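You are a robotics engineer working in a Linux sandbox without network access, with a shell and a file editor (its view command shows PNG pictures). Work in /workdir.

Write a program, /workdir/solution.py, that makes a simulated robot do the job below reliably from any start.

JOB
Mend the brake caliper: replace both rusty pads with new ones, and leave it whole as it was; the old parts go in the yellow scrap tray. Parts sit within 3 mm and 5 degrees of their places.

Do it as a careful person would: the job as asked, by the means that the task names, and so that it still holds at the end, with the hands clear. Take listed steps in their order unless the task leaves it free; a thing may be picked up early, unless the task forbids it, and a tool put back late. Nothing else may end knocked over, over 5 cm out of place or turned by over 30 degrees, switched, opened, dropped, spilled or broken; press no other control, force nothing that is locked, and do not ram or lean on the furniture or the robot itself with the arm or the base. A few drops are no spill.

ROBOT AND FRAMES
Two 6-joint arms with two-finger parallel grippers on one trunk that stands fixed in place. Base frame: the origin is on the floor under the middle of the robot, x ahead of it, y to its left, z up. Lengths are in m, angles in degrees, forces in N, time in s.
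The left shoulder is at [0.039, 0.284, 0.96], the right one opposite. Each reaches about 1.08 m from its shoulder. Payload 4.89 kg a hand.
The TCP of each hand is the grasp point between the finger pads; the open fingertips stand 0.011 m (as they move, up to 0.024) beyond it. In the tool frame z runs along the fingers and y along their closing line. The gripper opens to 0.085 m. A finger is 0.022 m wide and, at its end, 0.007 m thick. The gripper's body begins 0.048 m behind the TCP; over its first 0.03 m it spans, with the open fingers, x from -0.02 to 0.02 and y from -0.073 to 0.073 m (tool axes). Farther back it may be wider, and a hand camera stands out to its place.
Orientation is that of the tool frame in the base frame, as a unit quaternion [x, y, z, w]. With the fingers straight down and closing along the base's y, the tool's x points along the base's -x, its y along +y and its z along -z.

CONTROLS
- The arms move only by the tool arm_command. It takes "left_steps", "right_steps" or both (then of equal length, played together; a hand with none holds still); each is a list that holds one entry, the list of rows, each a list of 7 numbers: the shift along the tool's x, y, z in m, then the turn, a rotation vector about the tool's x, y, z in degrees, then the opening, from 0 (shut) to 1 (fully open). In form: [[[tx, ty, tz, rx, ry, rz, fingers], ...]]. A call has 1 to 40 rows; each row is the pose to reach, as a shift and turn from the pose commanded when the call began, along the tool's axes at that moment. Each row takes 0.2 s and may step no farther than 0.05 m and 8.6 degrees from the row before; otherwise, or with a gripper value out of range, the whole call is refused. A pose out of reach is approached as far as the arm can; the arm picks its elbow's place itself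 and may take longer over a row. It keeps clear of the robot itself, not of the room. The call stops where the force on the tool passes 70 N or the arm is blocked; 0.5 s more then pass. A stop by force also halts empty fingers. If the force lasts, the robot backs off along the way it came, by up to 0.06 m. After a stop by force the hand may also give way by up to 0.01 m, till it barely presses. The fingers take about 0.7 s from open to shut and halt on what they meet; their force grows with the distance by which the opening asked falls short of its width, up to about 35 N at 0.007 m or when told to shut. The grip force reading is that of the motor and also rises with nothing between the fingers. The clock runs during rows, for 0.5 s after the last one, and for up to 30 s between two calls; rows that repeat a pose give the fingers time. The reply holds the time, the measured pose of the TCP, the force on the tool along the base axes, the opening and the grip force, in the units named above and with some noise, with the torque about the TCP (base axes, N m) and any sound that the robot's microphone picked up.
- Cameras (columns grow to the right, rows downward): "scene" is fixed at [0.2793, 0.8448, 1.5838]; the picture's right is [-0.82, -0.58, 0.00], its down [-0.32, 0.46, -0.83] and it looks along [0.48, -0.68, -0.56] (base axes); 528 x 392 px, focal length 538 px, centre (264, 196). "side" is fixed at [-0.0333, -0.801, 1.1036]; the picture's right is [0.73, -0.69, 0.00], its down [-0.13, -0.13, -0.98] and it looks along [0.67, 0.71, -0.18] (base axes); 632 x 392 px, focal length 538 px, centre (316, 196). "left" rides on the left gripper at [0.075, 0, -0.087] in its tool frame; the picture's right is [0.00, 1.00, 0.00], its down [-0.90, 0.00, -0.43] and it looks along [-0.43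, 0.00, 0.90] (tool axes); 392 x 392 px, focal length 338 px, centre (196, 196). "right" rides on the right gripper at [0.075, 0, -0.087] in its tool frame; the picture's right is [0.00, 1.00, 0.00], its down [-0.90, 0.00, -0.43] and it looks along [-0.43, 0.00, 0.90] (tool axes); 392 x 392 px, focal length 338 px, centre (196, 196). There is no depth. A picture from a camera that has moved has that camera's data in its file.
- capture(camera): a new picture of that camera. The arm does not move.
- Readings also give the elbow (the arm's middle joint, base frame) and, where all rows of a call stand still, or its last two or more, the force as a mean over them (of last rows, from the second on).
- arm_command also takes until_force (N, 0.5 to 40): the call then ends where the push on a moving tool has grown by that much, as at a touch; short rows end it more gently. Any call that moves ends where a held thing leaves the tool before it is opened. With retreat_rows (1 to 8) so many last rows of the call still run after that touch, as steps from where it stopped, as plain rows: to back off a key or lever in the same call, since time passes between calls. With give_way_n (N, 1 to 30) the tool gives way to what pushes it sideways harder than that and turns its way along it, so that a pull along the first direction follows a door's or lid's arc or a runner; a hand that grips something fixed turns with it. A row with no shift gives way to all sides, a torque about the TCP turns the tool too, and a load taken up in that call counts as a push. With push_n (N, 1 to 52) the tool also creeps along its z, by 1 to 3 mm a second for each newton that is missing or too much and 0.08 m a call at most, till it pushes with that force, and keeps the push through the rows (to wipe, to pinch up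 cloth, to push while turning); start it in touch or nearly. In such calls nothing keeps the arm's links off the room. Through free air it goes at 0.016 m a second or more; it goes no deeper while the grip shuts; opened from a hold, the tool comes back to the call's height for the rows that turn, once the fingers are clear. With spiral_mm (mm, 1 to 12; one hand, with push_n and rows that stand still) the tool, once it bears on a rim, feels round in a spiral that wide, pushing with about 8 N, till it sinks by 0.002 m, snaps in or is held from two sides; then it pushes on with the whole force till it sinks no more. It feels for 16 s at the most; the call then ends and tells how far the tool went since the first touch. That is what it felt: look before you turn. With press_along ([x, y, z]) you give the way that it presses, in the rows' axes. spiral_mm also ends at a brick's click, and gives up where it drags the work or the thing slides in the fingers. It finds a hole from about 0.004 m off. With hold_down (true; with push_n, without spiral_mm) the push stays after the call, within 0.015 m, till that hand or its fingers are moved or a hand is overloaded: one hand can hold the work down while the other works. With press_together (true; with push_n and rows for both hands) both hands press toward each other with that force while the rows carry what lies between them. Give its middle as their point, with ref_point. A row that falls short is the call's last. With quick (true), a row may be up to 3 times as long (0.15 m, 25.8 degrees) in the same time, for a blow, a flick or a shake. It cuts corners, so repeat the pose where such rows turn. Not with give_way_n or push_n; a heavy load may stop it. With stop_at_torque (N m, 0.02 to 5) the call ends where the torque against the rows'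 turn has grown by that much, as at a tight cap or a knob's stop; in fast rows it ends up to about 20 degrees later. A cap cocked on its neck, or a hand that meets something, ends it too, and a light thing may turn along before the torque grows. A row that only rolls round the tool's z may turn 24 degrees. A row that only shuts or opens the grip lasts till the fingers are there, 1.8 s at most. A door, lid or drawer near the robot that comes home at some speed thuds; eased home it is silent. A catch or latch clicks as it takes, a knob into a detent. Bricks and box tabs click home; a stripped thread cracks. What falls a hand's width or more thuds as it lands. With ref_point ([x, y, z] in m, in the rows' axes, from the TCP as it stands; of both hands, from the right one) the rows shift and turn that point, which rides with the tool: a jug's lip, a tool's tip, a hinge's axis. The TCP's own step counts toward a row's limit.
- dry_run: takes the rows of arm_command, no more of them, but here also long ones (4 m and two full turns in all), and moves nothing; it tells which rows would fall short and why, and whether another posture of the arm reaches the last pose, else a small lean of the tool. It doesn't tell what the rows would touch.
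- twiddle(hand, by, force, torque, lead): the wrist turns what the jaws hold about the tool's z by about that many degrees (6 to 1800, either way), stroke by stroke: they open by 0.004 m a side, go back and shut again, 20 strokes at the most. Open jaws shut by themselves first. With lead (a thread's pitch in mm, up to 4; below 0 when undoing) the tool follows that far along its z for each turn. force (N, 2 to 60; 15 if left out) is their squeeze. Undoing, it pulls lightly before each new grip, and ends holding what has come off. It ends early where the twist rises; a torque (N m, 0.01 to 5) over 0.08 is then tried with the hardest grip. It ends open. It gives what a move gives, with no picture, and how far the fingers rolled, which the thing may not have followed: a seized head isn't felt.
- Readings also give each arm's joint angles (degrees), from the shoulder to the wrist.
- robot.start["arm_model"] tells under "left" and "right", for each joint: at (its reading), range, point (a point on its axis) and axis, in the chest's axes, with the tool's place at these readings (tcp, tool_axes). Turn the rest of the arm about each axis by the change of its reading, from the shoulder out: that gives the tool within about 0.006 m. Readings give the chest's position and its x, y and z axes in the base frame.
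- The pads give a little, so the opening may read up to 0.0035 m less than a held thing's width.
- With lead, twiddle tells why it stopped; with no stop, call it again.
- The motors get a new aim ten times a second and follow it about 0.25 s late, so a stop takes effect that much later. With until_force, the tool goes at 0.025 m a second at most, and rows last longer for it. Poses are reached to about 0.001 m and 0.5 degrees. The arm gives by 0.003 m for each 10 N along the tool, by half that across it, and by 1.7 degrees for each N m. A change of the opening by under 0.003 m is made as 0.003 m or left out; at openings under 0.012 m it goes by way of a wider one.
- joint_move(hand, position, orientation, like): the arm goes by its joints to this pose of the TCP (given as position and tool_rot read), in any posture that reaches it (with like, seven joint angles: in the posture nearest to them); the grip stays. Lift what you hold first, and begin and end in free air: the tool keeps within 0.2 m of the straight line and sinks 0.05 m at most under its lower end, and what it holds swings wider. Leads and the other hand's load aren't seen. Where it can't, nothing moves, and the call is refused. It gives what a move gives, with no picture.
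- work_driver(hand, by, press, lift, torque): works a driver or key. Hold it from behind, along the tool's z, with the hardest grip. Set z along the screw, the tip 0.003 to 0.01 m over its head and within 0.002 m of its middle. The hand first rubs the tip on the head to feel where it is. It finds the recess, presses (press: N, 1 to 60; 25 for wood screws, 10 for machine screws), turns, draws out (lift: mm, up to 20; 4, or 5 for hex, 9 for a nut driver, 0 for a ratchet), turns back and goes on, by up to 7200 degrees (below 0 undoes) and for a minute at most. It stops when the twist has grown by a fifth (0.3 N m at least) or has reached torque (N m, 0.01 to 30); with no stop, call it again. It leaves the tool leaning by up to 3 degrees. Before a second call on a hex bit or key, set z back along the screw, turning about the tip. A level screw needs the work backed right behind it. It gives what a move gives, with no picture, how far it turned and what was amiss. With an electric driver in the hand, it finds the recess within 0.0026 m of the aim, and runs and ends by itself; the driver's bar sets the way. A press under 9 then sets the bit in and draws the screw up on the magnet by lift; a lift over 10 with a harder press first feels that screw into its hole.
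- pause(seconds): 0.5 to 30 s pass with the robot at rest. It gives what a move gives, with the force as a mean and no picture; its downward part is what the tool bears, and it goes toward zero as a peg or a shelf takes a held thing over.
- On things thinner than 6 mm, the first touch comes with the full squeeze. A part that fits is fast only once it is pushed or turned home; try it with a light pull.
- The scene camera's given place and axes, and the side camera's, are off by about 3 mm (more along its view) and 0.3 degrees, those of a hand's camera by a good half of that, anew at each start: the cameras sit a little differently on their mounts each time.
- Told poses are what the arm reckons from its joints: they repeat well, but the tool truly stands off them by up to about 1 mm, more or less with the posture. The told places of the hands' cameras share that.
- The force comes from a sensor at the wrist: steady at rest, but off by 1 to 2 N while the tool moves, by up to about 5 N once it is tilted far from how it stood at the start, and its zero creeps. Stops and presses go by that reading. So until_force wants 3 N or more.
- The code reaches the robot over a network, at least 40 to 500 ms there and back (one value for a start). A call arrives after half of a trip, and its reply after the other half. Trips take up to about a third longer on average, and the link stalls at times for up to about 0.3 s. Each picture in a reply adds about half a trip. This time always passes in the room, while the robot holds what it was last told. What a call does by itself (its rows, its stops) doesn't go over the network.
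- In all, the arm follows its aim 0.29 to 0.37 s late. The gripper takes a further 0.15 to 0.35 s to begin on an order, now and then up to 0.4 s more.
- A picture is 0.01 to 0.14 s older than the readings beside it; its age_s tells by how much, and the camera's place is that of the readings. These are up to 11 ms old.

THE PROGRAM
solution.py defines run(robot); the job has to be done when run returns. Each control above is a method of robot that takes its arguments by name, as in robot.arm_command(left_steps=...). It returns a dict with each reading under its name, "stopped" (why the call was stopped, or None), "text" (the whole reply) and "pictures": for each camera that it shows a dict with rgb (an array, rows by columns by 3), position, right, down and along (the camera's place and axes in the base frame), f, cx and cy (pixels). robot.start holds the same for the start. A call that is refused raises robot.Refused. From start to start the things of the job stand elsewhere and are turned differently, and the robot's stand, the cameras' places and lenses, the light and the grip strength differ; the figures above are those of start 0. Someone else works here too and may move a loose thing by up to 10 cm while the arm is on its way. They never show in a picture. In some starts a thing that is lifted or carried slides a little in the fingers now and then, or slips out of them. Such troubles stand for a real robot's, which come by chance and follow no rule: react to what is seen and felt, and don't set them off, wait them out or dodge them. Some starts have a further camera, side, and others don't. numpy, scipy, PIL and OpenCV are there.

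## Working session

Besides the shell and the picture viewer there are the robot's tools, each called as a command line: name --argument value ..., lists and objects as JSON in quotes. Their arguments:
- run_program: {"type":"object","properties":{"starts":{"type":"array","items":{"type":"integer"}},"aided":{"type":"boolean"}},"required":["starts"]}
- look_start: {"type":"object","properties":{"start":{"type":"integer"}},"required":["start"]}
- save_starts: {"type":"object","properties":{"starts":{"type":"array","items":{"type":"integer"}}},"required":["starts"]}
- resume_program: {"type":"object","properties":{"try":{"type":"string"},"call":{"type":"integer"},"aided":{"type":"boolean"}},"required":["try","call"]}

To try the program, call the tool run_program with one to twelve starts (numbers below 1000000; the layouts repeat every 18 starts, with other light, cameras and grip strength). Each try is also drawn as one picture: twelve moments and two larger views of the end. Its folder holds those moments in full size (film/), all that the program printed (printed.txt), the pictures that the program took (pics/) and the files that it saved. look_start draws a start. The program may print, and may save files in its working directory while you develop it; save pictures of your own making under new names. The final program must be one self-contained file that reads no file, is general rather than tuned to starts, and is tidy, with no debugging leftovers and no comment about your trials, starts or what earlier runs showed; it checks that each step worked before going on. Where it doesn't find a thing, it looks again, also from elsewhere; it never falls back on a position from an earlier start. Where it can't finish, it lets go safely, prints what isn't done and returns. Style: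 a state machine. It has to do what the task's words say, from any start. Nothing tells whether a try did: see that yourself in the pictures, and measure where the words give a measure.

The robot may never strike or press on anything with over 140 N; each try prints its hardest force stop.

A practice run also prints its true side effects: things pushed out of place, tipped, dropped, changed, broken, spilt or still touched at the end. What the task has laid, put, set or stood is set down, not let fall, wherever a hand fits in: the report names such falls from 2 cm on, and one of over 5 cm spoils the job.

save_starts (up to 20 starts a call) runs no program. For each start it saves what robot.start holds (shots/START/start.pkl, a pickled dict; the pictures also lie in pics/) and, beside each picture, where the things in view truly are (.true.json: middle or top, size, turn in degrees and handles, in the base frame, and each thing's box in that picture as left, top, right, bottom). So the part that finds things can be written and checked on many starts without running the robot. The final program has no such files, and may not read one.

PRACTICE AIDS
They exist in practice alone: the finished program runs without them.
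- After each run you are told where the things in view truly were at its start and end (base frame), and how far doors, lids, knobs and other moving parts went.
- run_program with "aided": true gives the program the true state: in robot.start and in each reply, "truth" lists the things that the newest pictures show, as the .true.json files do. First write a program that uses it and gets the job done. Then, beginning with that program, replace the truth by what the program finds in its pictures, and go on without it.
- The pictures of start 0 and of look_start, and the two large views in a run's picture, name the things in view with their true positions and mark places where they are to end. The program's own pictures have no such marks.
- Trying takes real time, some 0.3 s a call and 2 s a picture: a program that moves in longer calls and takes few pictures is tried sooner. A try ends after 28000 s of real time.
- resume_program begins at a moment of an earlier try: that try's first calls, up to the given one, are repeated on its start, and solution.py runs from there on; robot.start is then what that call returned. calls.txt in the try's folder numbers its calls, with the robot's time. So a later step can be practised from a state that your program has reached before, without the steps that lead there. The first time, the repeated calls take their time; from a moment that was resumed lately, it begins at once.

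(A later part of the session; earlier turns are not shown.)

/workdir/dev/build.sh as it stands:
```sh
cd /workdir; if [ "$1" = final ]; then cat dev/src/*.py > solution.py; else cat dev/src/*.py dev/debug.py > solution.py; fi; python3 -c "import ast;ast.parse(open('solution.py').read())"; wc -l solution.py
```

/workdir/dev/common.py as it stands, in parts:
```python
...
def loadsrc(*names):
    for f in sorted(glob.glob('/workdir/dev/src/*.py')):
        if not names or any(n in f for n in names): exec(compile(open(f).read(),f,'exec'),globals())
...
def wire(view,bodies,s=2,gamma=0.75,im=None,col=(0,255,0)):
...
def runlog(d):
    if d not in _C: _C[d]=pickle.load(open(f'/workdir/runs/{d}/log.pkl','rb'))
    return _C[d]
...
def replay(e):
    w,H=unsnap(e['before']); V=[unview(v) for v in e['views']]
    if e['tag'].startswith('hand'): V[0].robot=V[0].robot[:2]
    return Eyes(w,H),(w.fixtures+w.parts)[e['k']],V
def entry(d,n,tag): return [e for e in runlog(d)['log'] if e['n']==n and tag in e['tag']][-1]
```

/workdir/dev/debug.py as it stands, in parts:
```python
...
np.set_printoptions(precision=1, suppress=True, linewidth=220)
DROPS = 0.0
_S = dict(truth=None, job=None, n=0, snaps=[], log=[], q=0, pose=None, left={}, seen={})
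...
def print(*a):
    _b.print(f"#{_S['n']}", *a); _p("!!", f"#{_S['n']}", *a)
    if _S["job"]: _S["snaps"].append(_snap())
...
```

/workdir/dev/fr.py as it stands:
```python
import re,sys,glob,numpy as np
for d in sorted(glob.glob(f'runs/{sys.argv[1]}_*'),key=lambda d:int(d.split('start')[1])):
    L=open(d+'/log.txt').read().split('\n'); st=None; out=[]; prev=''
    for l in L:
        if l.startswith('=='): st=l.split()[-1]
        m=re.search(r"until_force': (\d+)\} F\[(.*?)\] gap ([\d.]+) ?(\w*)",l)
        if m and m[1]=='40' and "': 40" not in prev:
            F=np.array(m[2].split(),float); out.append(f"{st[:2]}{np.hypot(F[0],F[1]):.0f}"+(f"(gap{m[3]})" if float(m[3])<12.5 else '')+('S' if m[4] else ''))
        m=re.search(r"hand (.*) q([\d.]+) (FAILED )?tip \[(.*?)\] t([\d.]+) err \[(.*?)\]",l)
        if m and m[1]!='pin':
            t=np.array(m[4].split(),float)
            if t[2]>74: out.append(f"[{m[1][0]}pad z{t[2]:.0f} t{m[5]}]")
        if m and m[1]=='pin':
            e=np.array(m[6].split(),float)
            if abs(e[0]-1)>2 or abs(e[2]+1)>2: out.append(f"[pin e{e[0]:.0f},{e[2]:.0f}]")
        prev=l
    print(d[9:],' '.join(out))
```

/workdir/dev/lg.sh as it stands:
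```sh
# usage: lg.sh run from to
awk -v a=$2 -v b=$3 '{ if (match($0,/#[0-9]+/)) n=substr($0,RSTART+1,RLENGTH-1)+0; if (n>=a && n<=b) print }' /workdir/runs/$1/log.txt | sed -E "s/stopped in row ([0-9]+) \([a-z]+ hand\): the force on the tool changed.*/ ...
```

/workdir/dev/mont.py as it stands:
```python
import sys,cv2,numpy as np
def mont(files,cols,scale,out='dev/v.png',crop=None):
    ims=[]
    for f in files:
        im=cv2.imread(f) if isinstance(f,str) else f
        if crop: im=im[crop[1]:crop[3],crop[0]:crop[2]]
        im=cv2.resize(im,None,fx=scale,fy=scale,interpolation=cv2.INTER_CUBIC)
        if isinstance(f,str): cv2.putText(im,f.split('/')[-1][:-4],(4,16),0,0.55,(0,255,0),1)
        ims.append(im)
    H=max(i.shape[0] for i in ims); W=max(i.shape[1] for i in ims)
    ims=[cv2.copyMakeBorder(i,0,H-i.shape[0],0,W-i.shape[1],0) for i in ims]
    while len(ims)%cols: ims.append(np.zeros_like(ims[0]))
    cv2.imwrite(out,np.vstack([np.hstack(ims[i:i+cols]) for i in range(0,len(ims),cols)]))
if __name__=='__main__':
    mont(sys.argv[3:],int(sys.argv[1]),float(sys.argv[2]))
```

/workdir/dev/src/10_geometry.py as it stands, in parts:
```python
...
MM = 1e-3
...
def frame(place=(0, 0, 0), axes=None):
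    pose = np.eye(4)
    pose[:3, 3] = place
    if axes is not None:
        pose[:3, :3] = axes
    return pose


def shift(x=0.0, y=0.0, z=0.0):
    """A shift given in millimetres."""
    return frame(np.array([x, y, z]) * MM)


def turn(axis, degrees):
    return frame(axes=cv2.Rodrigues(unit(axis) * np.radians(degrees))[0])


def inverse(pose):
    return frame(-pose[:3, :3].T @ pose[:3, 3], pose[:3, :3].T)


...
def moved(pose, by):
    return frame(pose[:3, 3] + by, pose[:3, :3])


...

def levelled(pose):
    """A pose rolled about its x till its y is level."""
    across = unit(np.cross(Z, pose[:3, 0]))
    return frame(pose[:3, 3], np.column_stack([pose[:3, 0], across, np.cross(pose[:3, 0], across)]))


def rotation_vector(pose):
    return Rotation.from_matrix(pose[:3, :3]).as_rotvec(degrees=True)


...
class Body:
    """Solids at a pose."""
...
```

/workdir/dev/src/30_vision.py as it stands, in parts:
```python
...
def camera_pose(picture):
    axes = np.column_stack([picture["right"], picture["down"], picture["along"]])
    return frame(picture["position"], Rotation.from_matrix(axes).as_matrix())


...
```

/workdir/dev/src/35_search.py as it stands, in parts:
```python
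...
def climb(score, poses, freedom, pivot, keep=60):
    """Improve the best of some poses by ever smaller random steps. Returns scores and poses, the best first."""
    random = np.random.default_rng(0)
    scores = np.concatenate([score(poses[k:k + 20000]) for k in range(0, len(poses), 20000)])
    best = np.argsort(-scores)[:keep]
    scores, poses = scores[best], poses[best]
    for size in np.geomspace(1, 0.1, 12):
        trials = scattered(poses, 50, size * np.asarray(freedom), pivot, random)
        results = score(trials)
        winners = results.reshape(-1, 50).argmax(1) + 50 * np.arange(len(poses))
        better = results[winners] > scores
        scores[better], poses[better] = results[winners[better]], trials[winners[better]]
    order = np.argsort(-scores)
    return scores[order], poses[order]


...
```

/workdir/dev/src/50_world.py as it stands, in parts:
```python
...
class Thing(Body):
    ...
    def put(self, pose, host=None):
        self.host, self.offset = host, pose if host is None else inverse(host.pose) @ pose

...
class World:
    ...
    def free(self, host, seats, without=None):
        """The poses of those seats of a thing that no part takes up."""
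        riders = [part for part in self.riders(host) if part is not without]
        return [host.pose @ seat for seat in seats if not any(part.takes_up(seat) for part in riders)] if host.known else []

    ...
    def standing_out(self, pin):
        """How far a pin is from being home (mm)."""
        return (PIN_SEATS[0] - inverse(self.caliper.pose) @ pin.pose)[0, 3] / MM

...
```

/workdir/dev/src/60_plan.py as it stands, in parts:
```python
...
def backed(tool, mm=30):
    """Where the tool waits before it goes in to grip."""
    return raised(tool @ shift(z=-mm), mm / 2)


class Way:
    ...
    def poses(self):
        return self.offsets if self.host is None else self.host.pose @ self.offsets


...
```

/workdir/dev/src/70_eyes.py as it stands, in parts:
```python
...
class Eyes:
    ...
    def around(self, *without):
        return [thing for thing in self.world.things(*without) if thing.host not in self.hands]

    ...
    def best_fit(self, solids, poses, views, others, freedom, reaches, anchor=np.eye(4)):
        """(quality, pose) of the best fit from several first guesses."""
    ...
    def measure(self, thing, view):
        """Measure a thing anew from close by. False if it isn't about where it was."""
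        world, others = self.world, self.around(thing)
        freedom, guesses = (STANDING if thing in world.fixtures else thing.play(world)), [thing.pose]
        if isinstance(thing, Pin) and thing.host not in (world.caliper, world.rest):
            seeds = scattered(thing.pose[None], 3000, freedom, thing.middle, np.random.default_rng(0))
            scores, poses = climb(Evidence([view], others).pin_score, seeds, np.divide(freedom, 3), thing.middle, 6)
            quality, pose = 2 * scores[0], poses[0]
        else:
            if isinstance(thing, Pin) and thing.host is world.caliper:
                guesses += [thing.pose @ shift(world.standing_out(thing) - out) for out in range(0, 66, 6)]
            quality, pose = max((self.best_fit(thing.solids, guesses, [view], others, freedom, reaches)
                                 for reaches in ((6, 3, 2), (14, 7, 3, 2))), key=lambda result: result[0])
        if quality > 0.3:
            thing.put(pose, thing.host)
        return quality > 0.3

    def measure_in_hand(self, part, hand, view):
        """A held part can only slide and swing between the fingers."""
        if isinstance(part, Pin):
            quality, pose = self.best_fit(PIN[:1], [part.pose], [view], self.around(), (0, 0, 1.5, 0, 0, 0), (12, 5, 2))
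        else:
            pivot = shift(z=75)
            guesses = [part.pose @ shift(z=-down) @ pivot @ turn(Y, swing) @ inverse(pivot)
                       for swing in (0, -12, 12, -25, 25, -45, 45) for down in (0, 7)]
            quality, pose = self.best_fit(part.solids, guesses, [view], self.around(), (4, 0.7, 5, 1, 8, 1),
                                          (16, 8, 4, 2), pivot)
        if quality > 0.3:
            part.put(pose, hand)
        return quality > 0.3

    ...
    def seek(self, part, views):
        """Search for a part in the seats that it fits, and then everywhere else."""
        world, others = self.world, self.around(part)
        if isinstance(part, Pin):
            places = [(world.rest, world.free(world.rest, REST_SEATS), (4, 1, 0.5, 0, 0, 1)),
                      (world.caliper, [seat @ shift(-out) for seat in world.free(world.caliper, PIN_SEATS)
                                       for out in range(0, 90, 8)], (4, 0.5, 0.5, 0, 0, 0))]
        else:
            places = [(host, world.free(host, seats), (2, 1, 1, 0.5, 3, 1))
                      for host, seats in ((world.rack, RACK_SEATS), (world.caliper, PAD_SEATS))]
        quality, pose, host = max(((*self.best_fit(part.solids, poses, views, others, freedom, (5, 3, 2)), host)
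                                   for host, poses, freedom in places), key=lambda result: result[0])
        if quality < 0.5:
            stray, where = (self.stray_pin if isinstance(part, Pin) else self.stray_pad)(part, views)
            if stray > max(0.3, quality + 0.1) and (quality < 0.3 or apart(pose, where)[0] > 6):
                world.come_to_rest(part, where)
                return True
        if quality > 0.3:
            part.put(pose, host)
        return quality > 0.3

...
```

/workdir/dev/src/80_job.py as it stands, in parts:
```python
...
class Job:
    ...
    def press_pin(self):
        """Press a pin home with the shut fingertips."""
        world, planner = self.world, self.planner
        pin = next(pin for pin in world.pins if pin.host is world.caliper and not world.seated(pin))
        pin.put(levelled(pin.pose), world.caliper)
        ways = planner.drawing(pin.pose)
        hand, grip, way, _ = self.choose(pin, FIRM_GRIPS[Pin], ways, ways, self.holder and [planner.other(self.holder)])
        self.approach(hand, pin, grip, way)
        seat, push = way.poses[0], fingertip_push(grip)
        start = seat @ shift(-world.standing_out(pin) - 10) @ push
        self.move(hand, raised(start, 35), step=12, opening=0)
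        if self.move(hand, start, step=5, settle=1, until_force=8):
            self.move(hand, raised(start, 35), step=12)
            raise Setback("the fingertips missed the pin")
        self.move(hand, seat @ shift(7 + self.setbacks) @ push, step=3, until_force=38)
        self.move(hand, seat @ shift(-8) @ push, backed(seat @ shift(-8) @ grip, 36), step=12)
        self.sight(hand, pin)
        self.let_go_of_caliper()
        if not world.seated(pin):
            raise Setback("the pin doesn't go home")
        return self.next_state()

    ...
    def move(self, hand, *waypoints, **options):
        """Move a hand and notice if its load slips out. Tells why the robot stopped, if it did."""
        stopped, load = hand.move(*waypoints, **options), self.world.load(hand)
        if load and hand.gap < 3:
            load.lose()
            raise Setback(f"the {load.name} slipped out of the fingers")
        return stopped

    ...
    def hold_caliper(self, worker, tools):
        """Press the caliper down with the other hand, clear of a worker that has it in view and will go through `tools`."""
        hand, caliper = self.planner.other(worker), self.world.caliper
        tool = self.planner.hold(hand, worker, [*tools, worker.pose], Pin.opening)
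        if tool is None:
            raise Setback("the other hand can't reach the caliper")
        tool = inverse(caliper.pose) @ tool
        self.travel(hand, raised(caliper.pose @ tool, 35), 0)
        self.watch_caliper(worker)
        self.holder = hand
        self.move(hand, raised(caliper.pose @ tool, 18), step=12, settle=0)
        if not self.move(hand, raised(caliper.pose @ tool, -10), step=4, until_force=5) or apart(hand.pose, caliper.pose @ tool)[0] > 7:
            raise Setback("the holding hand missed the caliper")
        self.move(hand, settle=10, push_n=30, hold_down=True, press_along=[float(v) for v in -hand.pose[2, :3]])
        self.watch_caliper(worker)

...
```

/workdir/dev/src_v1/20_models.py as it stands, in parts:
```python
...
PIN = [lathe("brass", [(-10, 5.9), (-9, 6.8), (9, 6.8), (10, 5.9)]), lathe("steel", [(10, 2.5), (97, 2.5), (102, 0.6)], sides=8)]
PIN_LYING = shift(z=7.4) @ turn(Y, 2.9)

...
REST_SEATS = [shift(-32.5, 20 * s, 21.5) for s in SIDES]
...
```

```bash
cd /workdir; bash dev/lg.sh 012_start102 50 76 190; echo ...; bash dev/lg.sh 012_start102 160 175 190; echo; echo 106; bash dev/lg.sh 012_start106 44 80 190; echo ...; bash dev/lg.sh 012_start106 180 232 190; echo 111;  bash dev/lg.sh 012_start111 160 208 190
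```

```text
 #50 122s r {uf40} F[21.7 1.1 -1.2] gap 14.0 
 #51 126s r {uf40} F[0.4 -0.1 -0.9] gap 13.5 
 #52 128s r {uf40} F[0. -0.2 -1.3] gap 13.5 
 #56 145s r {uf10} F[0.4 0.1 -1.3] gap 13.5 
 #57 hand pin q0.00 FAILED tip [-2.5 0. -7. ] t30.0 err [-9.3 -0.1 -1. ] yaw -0.1/0 tilt 0.2/90
 #57 see pin rest q0.95 
 #58 151s r {uf3} F[0.7 0.1 -0.3] gap 14.0 STOP19
 release at [-0.2 -0.3 3.2]
 #61 see pin q0.09 FAILED err [-9.6 -0.3 -1.2] yaw -0.1/0 tilt 0.2/84 in pin rest [-32.5 20. 21.5] [0. -0. 0.]
!! #61 set_aside: the pin isn't where it should be
 #72 find caliper q0.81 err [0.6 -0.4 -0.7] yaw -8.2/-8 tilt 0.1/0
 #72 find tray q0.59 
 #72 find pad rack q0.77 
 #72 find leaflet q0.59 
 #72 find pin rest q0.76 
 #72 seek pin q0.96 c0.48 err [-214.4 -239.2 -28.8] yaw -102.1/0 tilt 2.9/84 in table [651.8 35.8 7.4] [2.6 2.1 -102.1] 12s
== #72 scrap_pad cpu 37
 #75 see caliper q0.75 err [-0.5 0.3 -0. ] yaw -8.0/-8 tilt 0.1/0
 #75 see rusty pad q0.77 err [-0.5 0.4 -0.7] yaw -8.0/172 tilt 0.3/0 in caliper [-23.9 0. 25.8] [0. 0.3 -0. ]
 #76 201s r {uf8} F[-0.3 0.2 -1.3] gap 38.3 
 took rusty pad right tip [4.1 0. 69.9] t28 cam [-0.9 0. -0.5] gap 24.0
...
 #161 see caliper q0.82 err [0.5 0. -0.5] yaw -8.2/-8 tilt 0.1/0
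 #161 see pin q0.71 err [1.4 0.3 -0.9] yaw -8.2/-8 tilt 0.1/89 in caliper [-51.4 -26. 80. ] [0.1 -0. -0. ]
== #163 thread_pin cpu 47
!! #163 thread_pin: no hand can take the pin to its place
 #174 find caliper q0.75 err [0.9 -0.4 -0.5] yaw -8.1/-8 tilt 0.1/0
 #174 find tray q0.61 
 #174 find pad rack q0.85 
 #174 find leaflet q0.60 
 #174 find pin rest q0.86 
== #174 thread_pin cpu 58
!! #174 thread_pin: no hand can take the pin to its place

106
 #44 103s l {uf5} F[0.4 1.3 1.8] gap 0.0 STOP7
 #45 106s l {'push_n': 30, 'hold_down': True} F[-3.8 2.4 30.5] gap 0.0 
 #46 see caliper q0.77 err [0.3 -0.2 -0.8] yaw -1.5/-1 tilt 0.4/0
 #47 see caliper q0.78 err [0.1 -0.2 -0.8] yaw -1.5/-1 tilt 0.5/0
 #47 see pin q0.62 err [1.3 -0. -1.2] yaw -1.5/-1 tilt 0.5/90 in caliper [-52.8 26.1 80. ] [-0. -0. 0.]
 #48 110s r {uf8} F[-1.3 -2.2 0.3] gap 28.5 
 took pin right tip [-2.5 0. -7. ] t30 cam [-0.9 0. -0.5] gap 14.0
 #50 114s r {uf40} F[20.7 1.2 -0.8] gap 14.0 
 #51 116s r {uf40} F[-1.5 -1.3 0. ] gap 0.0 stopped in row 7 (right hand): the held thing left the tool; the comma
!! #51 draw_pin: the pin slipped out of the fingers
 #64 find caliper q0.69 err [-0.5 -0.8 -1.5] yaw -1.4/-1 tilt 0.5/0
 #64 find tray q0.50 
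 #64 find pad rack q0.77 
 #64 find leaflet q0.53 
 #64 find pin rest q0.87 
 #64 seek pin q0.68 err [-0.5 -1. -1.6] yaw -1.4/-1 tilt 0.5/90 in caliper [-82. 26.1 80.1] [-0. 0. -0.] 2s
== #64 draw_pin cpu 25
 #67 157s r {uf10} F[-1.1 -1.9 0.4] gap 27.7 
 #68 see caliper q0.67 err [0.3 -0.6 -1.1] yaw -2.2/-1 tilt 0.5/0
 #70 166s l {uf10} F[-0.1 1.6 1.3] gap 0.0 
 #71 see caliper q0.66 err [0.4 -0.6 -1.1] yaw -2.3/-1 tilt 0.5/0
 #73 169s l {uf5} F[-0.6 1.5 2.1] gap 0.0 STOP7
 #74 172s l {'push_n': 30, 'hold_down': True} F[-6.5 5.2 30.3] gap 0.0 
 #75 see caliper q0.64 err [0.8 -0.6 -1.3] yaw -1.9/-1 tilt 0.5/0
 #76 see caliper q0.65 err [1.1 -0.6 -1.3] yaw -1.9/-1 tilt 0.5/0
 #76 see pin q0.57 err [1.3 -0.6 -1.4] yaw -1.9/-1 tilt 0.5/90 in caliper [-81.9 25.9 80.1] [0. 0. 0.]
 #77 177s r {uf8} F[-0.6 -1.7 0.4] gap 27.7 
 took pin right tip [-2.5 0. -7. ] t30 cam [-0.9 0. -0.5] gap 14.0
 #79 180s r {uf40} F[8.2 -0.5 -0.1] gap 14.0 
 #80 182s r {uf40} F[-1.1 -1.6 -0.1] gap 14.0 
...
 #181 441s r {uf15} F[-1.9 -1.4 -0.5] gap 14.0 
 #183 446s r {uf10} F[-1.6 -1.2 0.1] gap 14.0 
 #184 hand pin q0.43 tip [-2.5 -0. -7.5] t30.0 err [0.1 -0.7 -0.4] yaw -2.0/-2 tilt 0.1/90
 #184 see caliper q0.64 err [0.3 -0.5 -1.4] yaw -1.7/-1 tilt 0.3/0
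 #186 456s l {uf10} F[-0.3 1.2 1.5] gap 0.0 
 #187 hand pin q0.41 tip [-2.5 -0. -7.6] t30.0 err [0.1 -0.7 -0.3] yaw -2.0/-2 tilt 0.1/90
 #187 see caliper q0.61 err [0.4 -0.6 -1.6] yaw -1.7/-1 tilt 0.3/0
 #189 459s l {uf5} F[-0.1 0.9 2.2] gap 0.0 STOP7
 #190 462s l {'push_n': 30, 'hold_down': True} F[-4.9 2. 30.4] gap 0.0 
 #191 hand pin q0.50 tip [-2.5 -0. -7.9] t30.0 err [0.2 -0.6 -0.1] yaw -2.0/-2 tilt 0.1/90
 #191 see caliper q0.62 err [0.5 -0.8 -1.4] yaw -1.7/-1 tilt 0.4/0
 #192 469s r {uf10} F[-0.9 -1.1 0. ] gap 14.0 
 #194 474s r {uf7} F[-7.9 -2.5 0.4] gap 14.0 
 #195 476s r {uf30} F[-19.5 -2.7 -1.5] gap 13.7 
 release at [-0.1 0.8 -1.3]
 #198 482s r {uf10} F[-1.5 -1.7 0.1] gap 28.1 
 #199 see caliper q0.57 err [0.2 -0.6 -1.2] yaw -2.0/-1 tilt 0.3/0
 #199 see pin q0.00 FAILED err [5.1 -0.8 -1.8] yaw -2.0/-2 tilt 0.3/90 in caliper [-69.2 25.9 79.8] [0. -0. -0.]
!! #199 press_pin: the pin isn't where it should be
 #212 find caliper q0.63 err [-0.6 -0.6 -0.7] yaw -1.5/-1 tilt 0.0/0
 #212 find tray q0.45 
 #212 find pad rack q0.87 
 #212 find leaflet q0.54 
 #212 find pin rest q0.94 
 #212 seek pin q0.72 err [-0.1 -0.9 -1.3] yaw -1.5/-2 tilt 0.0/90 in caliper [-73.2 26.1 79.9] [0. 0. 0.] 0s
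== #212 press_pin cpu 51
 #215 522s r {uf10} F[-1.7 -0.9 0.7] gap 28.5 
 #216 see caliper q0.73 err [0.7 -0.3 -1. ] yaw -1.5/-1 tilt 0.1/0
 #218 530s l {uf10} F[0.2 1.4 2. ] gap 0.0 
 #219 see caliper q0.68 err [1.1 -0.3 -1. ] yaw -1.4/-1 tilt 0.2/0
 #221 534s l {uf5} F[-0.6 1.8 2.9] gap 0.0 STOP7
 #222 536s l {'push_n': 30, 'hold_down': True} F[-4.2 2.5 29.3] gap 0.0 
 #223 see caliper q0.71 err [0.9 -0.3 -0.8] yaw -1.3/-1 tilt 0.1/0
 #224 see caliper q0.67 err [1.3 -0.4 -0.9] yaw -1.4/-1 tilt 0.1/0
 #224 see pin q0.56 err [1.6 -0.6 -1.4] yaw -1.4/-1 tilt 0.1/90 in caliper [-73.4 26.1 79.9] [-0. -0. 0.]
 #226 542s r {uf8} F[-1.4 -1.1 0.5] gap 0.0 
 #227 546s r {uf38} F[-34.7 -4.2 3.2] gap 0.0 
 #229 see caliper q0.69 err [0.5 -0.4 -1. ] yaw -1.6/-1 tilt 0.1/0
 #229 see pin q0.71 err [1.9 -0.2 -1.6] yaw -1.6/-2 tilt 0.1/89 in caliper [-51.4 26.1 79.9] [-0. -0. 0.]
== #231 survey cpu 55
111
 #160 391s l {uf5} F[2.5 -2.4 -0.9] gap 0.0 STOP7
 #161 394s l {'push_n': 30, 'hold_down': True} F[-4.4 -1.7 29.8] gap 0.0 
 #162 hand pin q0.53 tip [-2.5 0. -7.2] t30.0 err [0. 0.1 -0.2] yaw -4.6/-4 tilt 0.4/90
 #162 see caliper q0.71 err [1.1 -0.7 -0.6] yaw -4.1/-4 tilt 0.1/0
 #163 401s r {uf10} F[-0.3 0.6 1.5] gap 13.6 
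 #165 406s r {uf7} F[-1.1 0.7 1.1] gap 13.6 STOP14
 #166 408s r {uf30} F[2.8 -0.1 1. ] gap 13.6 STOP7
 release at [0. 0.4 -0.1]
 #169 414s r {uf10} F[0.2 -0.3 2.3] gap 28.6 
 #170 see caliper q0.52 err [-0.5 -0.7 -0.8] yaw -4.7/-4 tilt 0.2/0
 #170 see pin q0.78 err [0.8 -0.6 -0.4] yaw -4.7/-5 tilt 0.1/91 in caliper [-95.9 25.9 80. ] [0.1 0. -0. ]
 #172 418s r {uf8} F[0. 0.2 1.7] gap 0.0 
 #173 420s r {uf38} F[0.7 0.1 0.5] gap 0.0 STOP9
 #175 see caliper q0.72 err [0.7 -0.6 -0.5] yaw -4.1/-4 tilt 0.2/0
 #175 see pin q0.65 err [2.4 -0.9 -1.1] yaw -4.1/-4 tilt 0.1/90 in caliper [-67.2 26. 80. ] [0.1 0. -0. ]
!! #177 press_pin: the pin doesn't go home
 #188 find caliper q0.63 err [0.2 0.2 0.6] yaw -4.4/-4 tilt 0.2/0
 #188 find tray q0.48 
 #188 find pad rack q0.72 
 #188 find leaflet q0.49 
 #188 find pin rest q0.82 
== #188 press_pin cpu 39
 #191 462s r {uf10} F[-0.2 0.3 1.8] gap 27.9 
 #192 see caliper q0.68 err [1.6 -0.4 -0.1] yaw -4.0/-4 tilt 0.1/0
 #194 470s l {uf10} F[1.7 -2. -0.8] gap 0.0 
 #195 see caliper q0.68 err [1.5 -0.6 -0.2] yaw -4.3/-4 tilt 0.1/0
 #197 473s l {uf5} F[2.2 -2. -0.7] gap 0.0 STOP8
 #198 476s l {'push_n': 30, 'hold_down': True} F[-6.7 0.2 30.5] gap 0.0 
 #199 see caliper q0.71 err [1.6 -0.7 -0.4] yaw -4.5/-4 tilt 0.1/0
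 #200 see caliper q0.69 err [1.6 -0.9 -0.5] yaw -4.6/-4 tilt 0.2/0
 #200 see pin q0.58 err [2.8 -1.1 -1.3] yaw -4.7/-4 tilt 0.3/90 in caliper [-68.5 26.2 79.6] [0.2 0. -0. ]
 #202 482s r {uf8} F[0. 0.4 1.2] gap 0.0 
 #203 485s r {uf38} F[-31.3 -1.6 5.1] gap 0.0 
 #205 see caliper q0.85 err [1.7 -0.6 -0.9] yaw -4.3/-4 tilt 0.1/0
 #205 see pin q0.52 err [6.5 0.1 -2.5] yaw -4.9/-4 tilt 0.3/89 in caliper [-51.4 26.7 78.9] [0.2 0. -0. ]
== #207 survey cpu 43
```

```bash
cd /workdir; bash dev/lg.sh 012_start111 0 220 150 | grep -E "uf40|uf30|uf38|uf7|see pin"; cat > dev/t.py <<'E'
exec(open('/workdir/dev/common.py').read()); loadsrc()
L=runlog('012_start111')
for n in sorted(L['truth']):
    if n>=168:
        print(n,[(t['name'],t['centre']) for t in L['truth'][n] if t['name'] in('pad pin','red caliper') and 'centre' in t])
E
python3 dev/t.py; python3 dev/fr.py 012 | tail -20
```

```text
 #22 see pin q0.74 err [1.1 -0.6 -0.5] yaw -4.5/-4 tilt 0.3/90 in caliper [-52.7 -26.1 80. ] [0. -0. 0.]
 #25 52s r {uf40} F[20.1 0.6 1.1] gap 13.9 
 #26 55s r {uf40} F[-0.2 0.3 1. ] gap 13.9 
 #27 57s r {uf40} F[-0.4 -0.3 0.3] gap 13.9 
 #32 see pin rest q0.93 
 #36 see pin q0.79 err [0.1 -0.6 0.7] yaw -0.2/0 tilt 0.0/90 in pin rest [-32.5 -19.7 21.4] [-0. 0. -0.2]
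 #47 see pin q0.63 err [1.5 -0.7 -1. ] yaw -4.2/-4 tilt 0.0/90 in caliper [-53.1 26.1 80. ] [0. 0. -0.]
 #50 113s r {uf40} F[23.9 2.6 -2. ] gap 13.9 
 #51 116s r {uf40} F[0.2 -0.3 1. ] gap 13.9 
 #52 119s r {uf40} F[0.3 0.2 0.6] gap 13.9 
 #57 see pin rest q0.95 
 #61 see pin q0.76 err [0.4 -0.7 0.2] yaw 0.0/0 tilt 0.0/90 in pin rest [-32.6 20. 21.3] [0. 0. -0.1]
 #98 244s r {uf7} F[0.4 -0.3 2.1] gap 24.1 STOP21
 #112 282s r {uf7} F[0.2 0. 2.4] gap 24.1 STOP21
 #118 see pin q0.77 err [0.5 -0.4 0.3] yaw 0.1/0 tilt 0.0/90 in pin rest [-32.6 -19.8 21.4] [0. 0. -0.]
 #134 330s r {uf7} F[-4. 0.2 1.2] gap 13.6 
 #135 333s r {uf30} F[-20.4 0. 2.8] gap 13.6 
 #139 see pin q0.62 err [1.1 -0.1 -0.9] yaw -4.2/-5 tilt 0.1/90 in caliper [-71.6 -25.8 80. ] [0.1 0. -0. ]
 #142 348s r {uf38} F[-30.8 -1.8 5.7] gap 0.0 
 #144 see pin q0.71 err [1.7 -0.6 -0.8] yaw -4.3/-4 tilt 0.2/90 in caliper [-51.7 -25.9 80. ] [0.1 0. -0. ]
 #149 see pin q0.76 err [0.3 -0.7 0.1] yaw 0.0/0 tilt 0.1/90 in pin rest [-32.7 19.9 21.3] [-0. 0. -0.1]
 #165 406s r {uf7} F[-1.1 0.7 1.1] gap 13.6 STOP14
 #166 408s r {uf30} F[2.8 -0.1 1. ] gap 13.6 STOP7
 #170 see pin q0.78 err [0.8 -0.6 -0.4] yaw -4.7/-5 tilt 0.1/91 in caliper [-95.9 25.9 80. ] [0.1 0. -0. ]
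 #173 420s r {uf38} F[0.7 0.1 0.5] gap 0.0 STOP9
 #175 see pin q0.65 err [2.4 -0.9 -1.1] yaw -4.1/-4 tilt 0.1/90 in caliper [-67.2 26. 80. ] [0.1 0. -0. ]
 #200 see pin q0.58 err [2.8 -1.1 -1.3] yaw -4.7/-4 tilt 0.3/90 in caliper [-68.5 26.2 79.6] [0.2 0. -0. ]
 #203 485s r {uf38} F[-31.3 -1.6 5.1] gap 0.0 
 #205 see pin q0.52 err [6.5 0.1 -2.5] yaw -4.9/-4 tilt 0.3/89 in caliper [-51.4 26.7 78.9] [0.2 0. -0. ]
168 [('red caliper', [0.872, -0.117, 0.784]), ('pad pin', [0.823, -0.087, 0.819]), ('pad pin', [0.863, -0.142, 0.82])]
169 [('red caliper', [0.872, -0.117, 0.784]), ('pad pin', [0.823, -0.087, 0.819]), ('pad pin', [0.863, -0.142, 0.82])]
170 [('red caliper', [0.872, -0.117, 0.784]), ('pad pin', [0.823, -0.087, 0.819]), ('pad pin', [0.863, -0.142, 0.82])]
171 [('red caliper', [0.872, -0.117, 0.784]), ('pad pin', [0.823, -0.087, 0.819]), ('pad pin', [0.863, -0.142, 0.82])]
172 [('red caliper', [0.872, -0.117, 0.784]), ('pad pin', [0.823, -0.087, 0.819]), ('pad pin', [0.863, -0.142, 0.82])]
173 [('red caliper', [0.872, -0.117, 0.784]), ('pad pin', [0.828, -0.088, 0.82]), ('pad pin', [0.863, -0.142, 0.82])]
174 [('red caliper', [0.872, -0.117, 0.784]), ('pad pin', [0.851, -0.089, 0.82]), ('pad pin', [0.863, -0.142, 0.82])]
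175 [('red caliper', [0.872, -0.117, 0.784]), ('pad pin', [0.851, -0.089, 0.82]), ('pad pin', [0.863, -0.142, 0.82])]
176 [('red caliper', [0.872, -0.117, 0.784]), ('pad pin', [0.851, -0.089, 0.82]), ('pad pin', [0.863, -0.142, 0.82])]
177 [('red caliper', [0.872, -0.117, 0.784]), ('pad pin', [0.851, -0.089, 0.82]), ('pad pin', [0.863, -0.142, 0.82])]
178 [('red caliper', [0.872, -0.117, 0.784]), ('pad pin', [0.851, -0.089, 0.82]), ('pad pin', [0.863, -0.142, 0.82])]
179 [('red caliper', [0.872, -0.117, 0.784]), ('pad pin', [0.851, -0.089, 0.82]), ('pad pin', [0.863, -0.142, 0.82])]
180 [('red caliper', [0.872, -0.117, 0.784]), ('pad pin', [0.851, -0.089, 0.82]), ('pad pin', [0.863, -0.142, 0.82])]
181 [('red caliper', [0.872, -0.117, 0.784]), ('pad pin', [0.851, -0.089, 0.82]), ('pad pin', [0.863, -0.142, 0.82])]
182 [('red caliper', [0.872, -0.117, 0.784]), ('pad pin', [0.851, -0.089, 0.82]), ('pad pin', [0.863, -0.142, 0.82])]
183 [('red caliper', [0.872, -0.117, 0.784]), ('pad pin', [0.851, -0.089, 0.82]), ('pad pin', [0.863, -0.142, 0.82])]
184 [('red caliper', [0.872, -0.117, 0.784]), ('pad pin', [0.851, -0.089, 0.82]), ('pad pin', [0.863, -0.142, 0.82])]
185 [('red caliper', [0.872, -0.117, 0.784]), ('pad pin', [0.851, -0.089, 0.82]), ('pad pin', [0.863, -0.142, 0.82])]
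186 [('red caliper', [0.872, -0.117, 0.784]), ('pad pin', [0.851, -0.089, 0.82]), ('pad pin', [0.863, -0.142, 0.82])]
187 [('red caliper', [0.872, -0.117, 0.784]), ('pad pin', [0.851, -0.089, 0.82]), ('pad pin', [0.863, -0.142, 0.82])]
188 [('red caliper', [0.872, -0.117, 0.784]), ('pad pin', [0.851, -0.089, 0.82]), ('pad pin', [0.863, -0.142, 0.82])]
189 [('red caliper', [0.872, -0.117, 0.784]), ('pad pin', [0.851, -0.089, 0.82]), ('pad pin', [0.863, -0.142, 0.82])]
190 [('red caliper', [0.872, -0.117, 0.784]), ('pad pin', [0.851, -0.089, 0.82]), ('pad pin', [0.863, -0.142, 0.82])]
191 [('red caliper', [0.872, -0.117, 0.784]), ('pad pin', [0.851, -0.089, 0.82]), ('pad pin', [0.863, -0.142, 0.82])]
192 [('red caliper', [0.872, -0.117, 0.784]), ('pad pin', [0.851, -0.089, 0.82]), ('pad pin', [0.863, -0.142, 0.82])]
193 [('red caliper', [0.872, -0.117, 0.784]), ('pad pin', [0.851, -0.089, 0.82]), ('pad pin', [0.863, -0.142, 0.82])]
194 [('red caliper', [0.872, -0.117, 0.784]), ('pad pin', [0.851, -0.089, 0.82]), ('pad pin', [0.863, -0.142, 0.82])]
195 [('red caliper', [0.872, -0.117, 0.784]), ('pad pin', [0.851, -0.089, 0.82]), ('pad pin', [0.863, -0.142, 0.82])]
196 [('red caliper', [0.872, -0.117, 0.784]), ('pad pin', [0.851, -0.089, 0.82]), ('pad pin', [0.863, -0.142, 0.82])]
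197 [('red caliper', [0.872, -0.117, 0.784]), ('pad pin', [0.851, -0.089, 0.82]), ('pad pin', [0.863, -0.142, 0.82])]
198 [('red caliper', [0.872, -0.117, 0.784]), ('pad pin', [0.851, -0.089, 0.82]), ('pad pin', [0.863, -0.142, 0.82])]
199 [('red caliper', [0.872, -0.117, 0.784]), ('pad pin', [0.851, -0.089, 0.82]), ('pad pin', [0.863, -0.142, 0.82])]
200 [('red caliper', [0.872, -0.117, 0.784]), ('pad pin', [0.851, -0.089, 0.82]), ('pad pin', [0.863, -0.142, 0.82])]
201 [('red caliper', [0.872, -0.117, 0.784]), ('pad pin', [0.851, -0.089, 0.82]), ('pad pin', [0.863, -0.142, 0.82])]
202 [('red caliper', [0.872, -0.117, 0.784]), ('pad pin', [0.851, -0.089, 0.82]), ('pad pin', [0.863, -0.142, 0.82])]
203 [('red caliper', [0.872, -0.117, 0.784]), ('pad pin', [0.867, -0.091, 0.82]), ('pad pin', [0.863, -0.142, 0.82])]
204 [('red caliper', [0.872, -0.117, 0.784]), ('pad pin', [0.867, -0.091, 0.82]), ('pad pin', [0.863, -0.142, 0.82])]
205 [('red caliper', [0.872, -0.117, 0.784]), ('pad pin', [0.867, -0.091, 0.82]), ('pad pin', [0.863, -0.142, 0.82])]
206 [('red caliper', [0.872, -0.117, 0.784]), ('pad pin', [0.867, -0.091, 0.82]), ('pad pin', [0.863, -0.142, 0.82])]
207 [('red caliper', [0.872, -0.117, 0.784]), ('pad pin', [0.867, -0.091, 0.82]), ('pad pin', [0.863, -0.142, 0.82])]
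208 [('red caliper', [0.872, -0.117, 0.784]), ('pad pin', [0.867, -0.091, 0.82]), ('pad pin', [0.863, -0.142, 0.82])]
209 [('red caliper', [0.872, -0.117, 0.784]), ('pad pin', [0.867, -0.091, 0.82]), ('pad pin', [0.863, -0.142, 0.82])]
210 [('red caliper', [0.872, -0.117, 0.784]), ('pad pin', [0.867, -0.091, 0.82]), ('pad pin', [0.863, -0.142, 0.82])]
211 [('red caliper', [0.872, -0.117, 0.784]), ('pad pin', [0.867, -0.091, 0.82]), ('pad pin', [0.863, -0.142, 0.82])]
212 [('red caliper', [0.872, -0.117, 0.784]), ('pad pin', [0.867, -0.091, 0.82]), ('pad pin', [0.863, -0.142, 0.82])]
213 [('red caliper', [0.872, -0.117, 0.784]), ('pad pin', [0.867, -0.091, 0.82]), ('pad pin', [0.863, -0.142, 0.82])]
214 [('red caliper', [0.872, -0.117, 0.784]), ('pad pin', [0.867, -0.091, 0.82]), ('pad pin', [0.863, -0.142, 0.82])]
215 [('red caliper', [0.872, -0.117, 0.784]), ('pad pin', [0.867, -0.091, 0.82]), ('pad pin', [0.863, -0.142, 0.82])]
216 [('red caliper', [0.872, -0.117, 0.784]), ('pad pin', [0.867, -0.091, 0.82]), ('pad pin', [0.863, -0.142, 0.82])]
217 [('red caliper', [0.872, -0.117, 0.784]), ('pad pin', [0.867, -0.091, 0.82]), ('pad pin', [0.863, -0.142, 0.82])]
218 [('red caliper', [0.872, -0.117, 0.784]), ('pad pin', [0.867, -0.091, 0.82]), ('pad pin', [0.863, -0.142, 0.82])]
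219 [('red caliper', [0.872, -0.117, 0.784]), ('pad pin', [0.867, -0.091, 0.82]), ('pad pin', [0.863, -0.142, 0.82])]
start101 59 1318
start102 515 [pin e0,1] 1322 [pin e-9,-1] [rpad z76 t24.8] [rpad z75 t24.3] [pin e-1,2] [pin e-1,2] [pin e-1,2]
start103 511 1416 [pin e-1,-1] [pin e-4,0] [pin e-5,1] [pin e-4,0] [pin e-6,1] [pin e-6,2] [pin e-5,2]
start104 511 1216
start105 615 [pin e2,2] 1312 [pin e2,1] [npad z74 t28.8] [pin e1,1]
start106 613 1321 258
start107 515 1217 [pin e-3,-1] [pin e-2,0] [pin e-2,-0]
start109 510 1420
start110 519 1311
start111 520 1224 [pin e0,2]
start117 518 1216
start118 615 1313 [npad z76 t25.8]
```

```bash
cd /workdir; cat dev/mont.py; cat > dev/t.py <<'E'
exec(open('/workdir/dev/common.py').read()); loadsrc()
e=entry('012_start102',72,'seek'); eyes,th,V=replay(e)
e2=entry('012_start102',61,'see pin'); _,_,V2=replay(e2)
e3=entry('012_start102',57,'hand pin'); _,_,V3=replay(e3)
ims=[wire(v,[Body(PIN,e['pose'])],s=1.3) for v in V]+[wire(V2[0],[Body(PIN,e2['pose'])],s=1.3),wire(V3[0],[Body(PIN,e3['pose'])],s=1.3)]
mont(ims,3,1)
E
python3 dev/t.py
```

```text
import sys,cv2,numpy as np
def mont(files,cols,scale,out='dev/v.png',crop=None):
    ims=[]
    for f in files:
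        im=cv2.imread(f) if isinstance(f,str) else f
        if crop: im=im[crop[1]:crop[3],crop[0]:crop[2]]
        im=cv2.resize(im,None,fx=scale,fy=scale,interpolation=cv2.INTER_CUBIC)
        if isinstance(f,str): cv2.putText(im,f.split('/')[-1][:-4],(4,16),0,0.55,(0,255,0),1)
        ims.append(im)
    H=max(i.shape[0] for i in ims); W=max(i.shape[1] for i in ims)
    ims=[cv2.copyMakeBorder(i,0,H-i.shape[0],0,W-i.shape[1],0) for i in ims]
    while len(ims)%cols: ims.append(np.zeros_like(ims[0]))
    cv2.imwrite(out,np.vstack([np.hstack(ims[i:i+cols]) for i in range(0,len(ims),cols)]))
if __name__=='__main__':
    mont(sys.argv[3:],int(sys.argv[1]),float(sys.argv[2]))
```

View /workdir/dev/v.png

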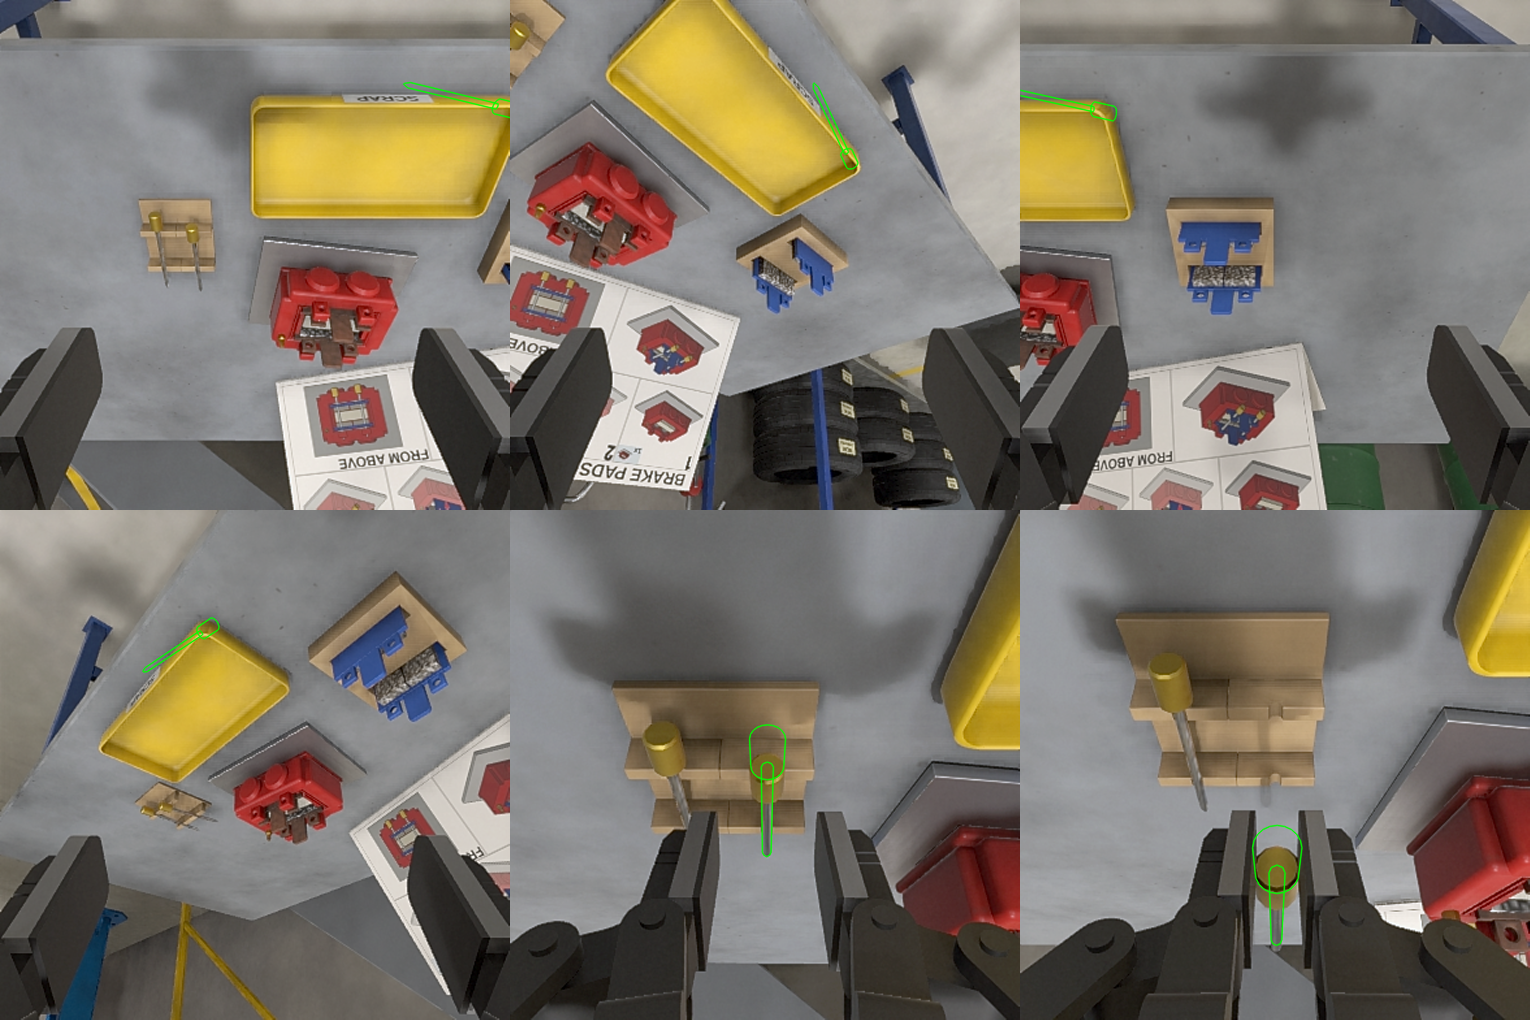

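```bash
cd /workdir; cat > dev/t.py <<'E'
exec(open('/workdir/dev/common.py').read()); loadsrc()
for r in ('012_start111','012_start106','012_start101'):
    print(r,[(e['n'],'%.0e'%np.abs(e['pose'][:3,:3].T@e['pose'][:3,:3]-np.eye(3)).max()) for e in runlog(r)['log'] if 'caliper' in e['tag']][::3])
E
python3 dev/t.py
```

```text
012_start111 [(10, '5e-18'), (21, '2e-15'), (42, '5e-14'), (63, '1e-12'), (101, '4e-11'), (124, '1e-09'), (139, '3e-08'), (158, '8e-07'), (175, '2e-05'), (195, '6e-04'), (205, '2e-02')]
012_start106 [(10, '1e-16'), (21, '6e-15'), (42, '2e-13'), (64, '5e-12'), (75, '1e-10'), (105, '3e-09'), (139, '9e-08'), (156, '2e-06'), (173, '7e-05'), (191, '2e-03'), (216, '8e-16'), (224, '2e-14')]
012_start101 [(10, '4e-16'), (21, '1e-14'), (42, '3e-13'), (64, '7e-12'), (104, '2e-10'), (128, '5e-09'), (143, '1e-07'), (162, '4e-06'), (179, '1e-04')]
```

```bash
cd /workdir; cp -r dev/src dev/src_v2; cat > dev/ed.py <<'E'
import glob
def rep(old,new,count=1):
    hits=[f for f in glob.glob('/workdir/dev/src/*.py')+['/workdir/dev/debug.py'] if old in open(f).read()]
    assert len(hits)==1,(hits,old[:80])
    s=open(hits[0]).read(); assert count is None or s.count(old)==count,(s.count(old),old[:80])
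    open(hits[0],'w').write(s.replace(old,new))
E
cat > dev/t.py <<'E'
exec(open('/workdir/dev/ed.py').read())
rep('''def levelled(pose):''','''def rigid(pose):
    """A pose rid of the rounding errors in its axes."""
    return frame(pose[:3, 3], Rotation.from_matrix(pose[:3, :3]).as_matrix())


def levelled(pose):''')
rep('''self.host, self.offset = host, pose if host is None else inverse(host.pose) @ pose''','''self.host, self.offset = host, rigid(pose if host is None else inverse(host.pose) @ pose)''')
rep('''    axes = np.column_stack([picture["right"], picture["down"], picture["along"]])
    return frame(picture["position"], Rotation.from_matrix(axes).as_matrix())''','''    return rigid(frame(picture["position"], np.column_stack([picture["right"], picture["down"], picture["along"]])))''')
# press
rep('''        self.move(hand, seat @ shift(7 + self.setbacks) @ push, step=3, until_force=38)
        self.move(hand, seat @ shift(-8) @ push, backed(seat @ shift(-8) @ grip, 36), step=12)
''','''        if self.move(hand, seat @ shift(7 + self.setbacks) @ push, step=3, until_force=40):
            self.move(hand, seat @ shift(9 + self.setbacks) @ push, step=3)
        behind = moved(hand.pose, -12 * MM * seat[:3, 0])
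        self.move(hand, behind, backed(behind @ inverse(push) @ grip, 36), step=12)
''')
rep('push_n=30','push_n=40')
rep('''self.move(hand, seat @ shift(7 + self.setbacks) @ push''','''self.move(hand, seat @ shift(7 + min(self.setbacks, 3)) @ push''')
rep('''self.move(hand, seat @ shift(9 + self.setbacks) @ push''','''self.move(hand, seat @ shift(10) @ push''')
# pin in hand and on the rest
rep('''            quality, pose = self.best_fit(PIN[:1], [part.pose], [view], self.around(), (0, 0, 1.5, 0, 0, 0), (12, 5, 2))
''','''            quality, pose = self.best_fit(PIN[:1], [part.pose], [view], self.around(), (0, 0, 1.5, 0, 0, 0), (12, 5, 2))
            if quality < 0.3:
                guesses = [part.pose @ shift(along) for along in (6, 12, -6)]
                quality, pose = self.best_fit(PIN[:1], guesses, [view], self.around(), (4, 0, 0.3, 0, 0, 0), (12, 5, 2))
''')
rep('''PIN_LYING =''','''# How a pin may lie on the rest, from its seat: as it should, further back, or with its head on the first rib.
PIN_RESTING = [shift(), shift(-6), *[shift(along, 0, 6) @ turn(Y, 6) for along in (7, 13, 19)]]
PIN_LYING =''')
rep('''                guesses += [thing.pose @ shift(world.standing_out(thing) - out) for out in range(0, 66, 6)]
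''','''                guesses += [thing.pose @ shift(world.standing_out(thing) - out) for out in range(0, 66, 6)]
            elif isinstance(thing, Pin):
                guesses += [seat @ pose for seat in world.free(world.rest, REST_SEATS, thing) for pose in PIN_RESTING]
''')
rep('''places = [(world.rest, world.free(world.rest, REST_SEATS), (4, 1, 0.5, 0, 0, 1)),''','''places = [(world.rest, [seat @ pose for seat in world.free(world.rest, REST_SEATS) for pose in PIN_RESTING],
                       (4, 1, 0.5, 0, 0, 1)),''')
# climb with diversity
rep('''    best = np.argsort(-scores)[:keep]
''','''    order = np.argsort(-scores)[:100 * keep]
    cells = np.rint(np.hstack([(poses[order] @ pivot)[:, :3, 3] / 0.012, poses[order, :3, 0] * 3]))
    best = order[np.sort(np.unique(cells, axis=0, return_index=True)[1])[:keep]]
''')
rep('DROPS = 0.0','DROPS = 0.55')
E
python3 dev/t.py && bash dev/build.sh; cat > dev/t.py <<'E'
exec(open('/workdir/dev/common.py').read()); loadsrc()
e=entry('012_start102',57,'hand pin'); eyes,th,V=replay(e); p=th.pose; print(eyes.measure_in_hand(th,th.host,V[0]),(inverse(p)@th.pose)[:3,3]/MM)
e=entry('012_start102',61,'see pin'); eyes,th,V=replay(e); print(eyes.measure(th,V[0]),th.offset[:3,3]/MM,rotation_vector(th.offset))
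e=entry('012_start102',72,'seek pin'); eyes,th,V=replay(e); print(eyes.seek(th,V),th.host.name,th.offset[:3,3]/MM,rotation_vector(th.offset))
E
python3 dev/t.py
```

```text
1760 solution.py
True [1.46428455e+01 5.55111512e-14 4.09847436e-02]
True [-22.35111353  19.86837832  27.26972264] [-3.35884332e-03  5.98218413e+00 -6.40905486e-02]
True pin rest [-22.87167731  19.98494836  27.8044729 ] [3.15707133e-03 5.99999945e+00 6.02405095e-02]
```

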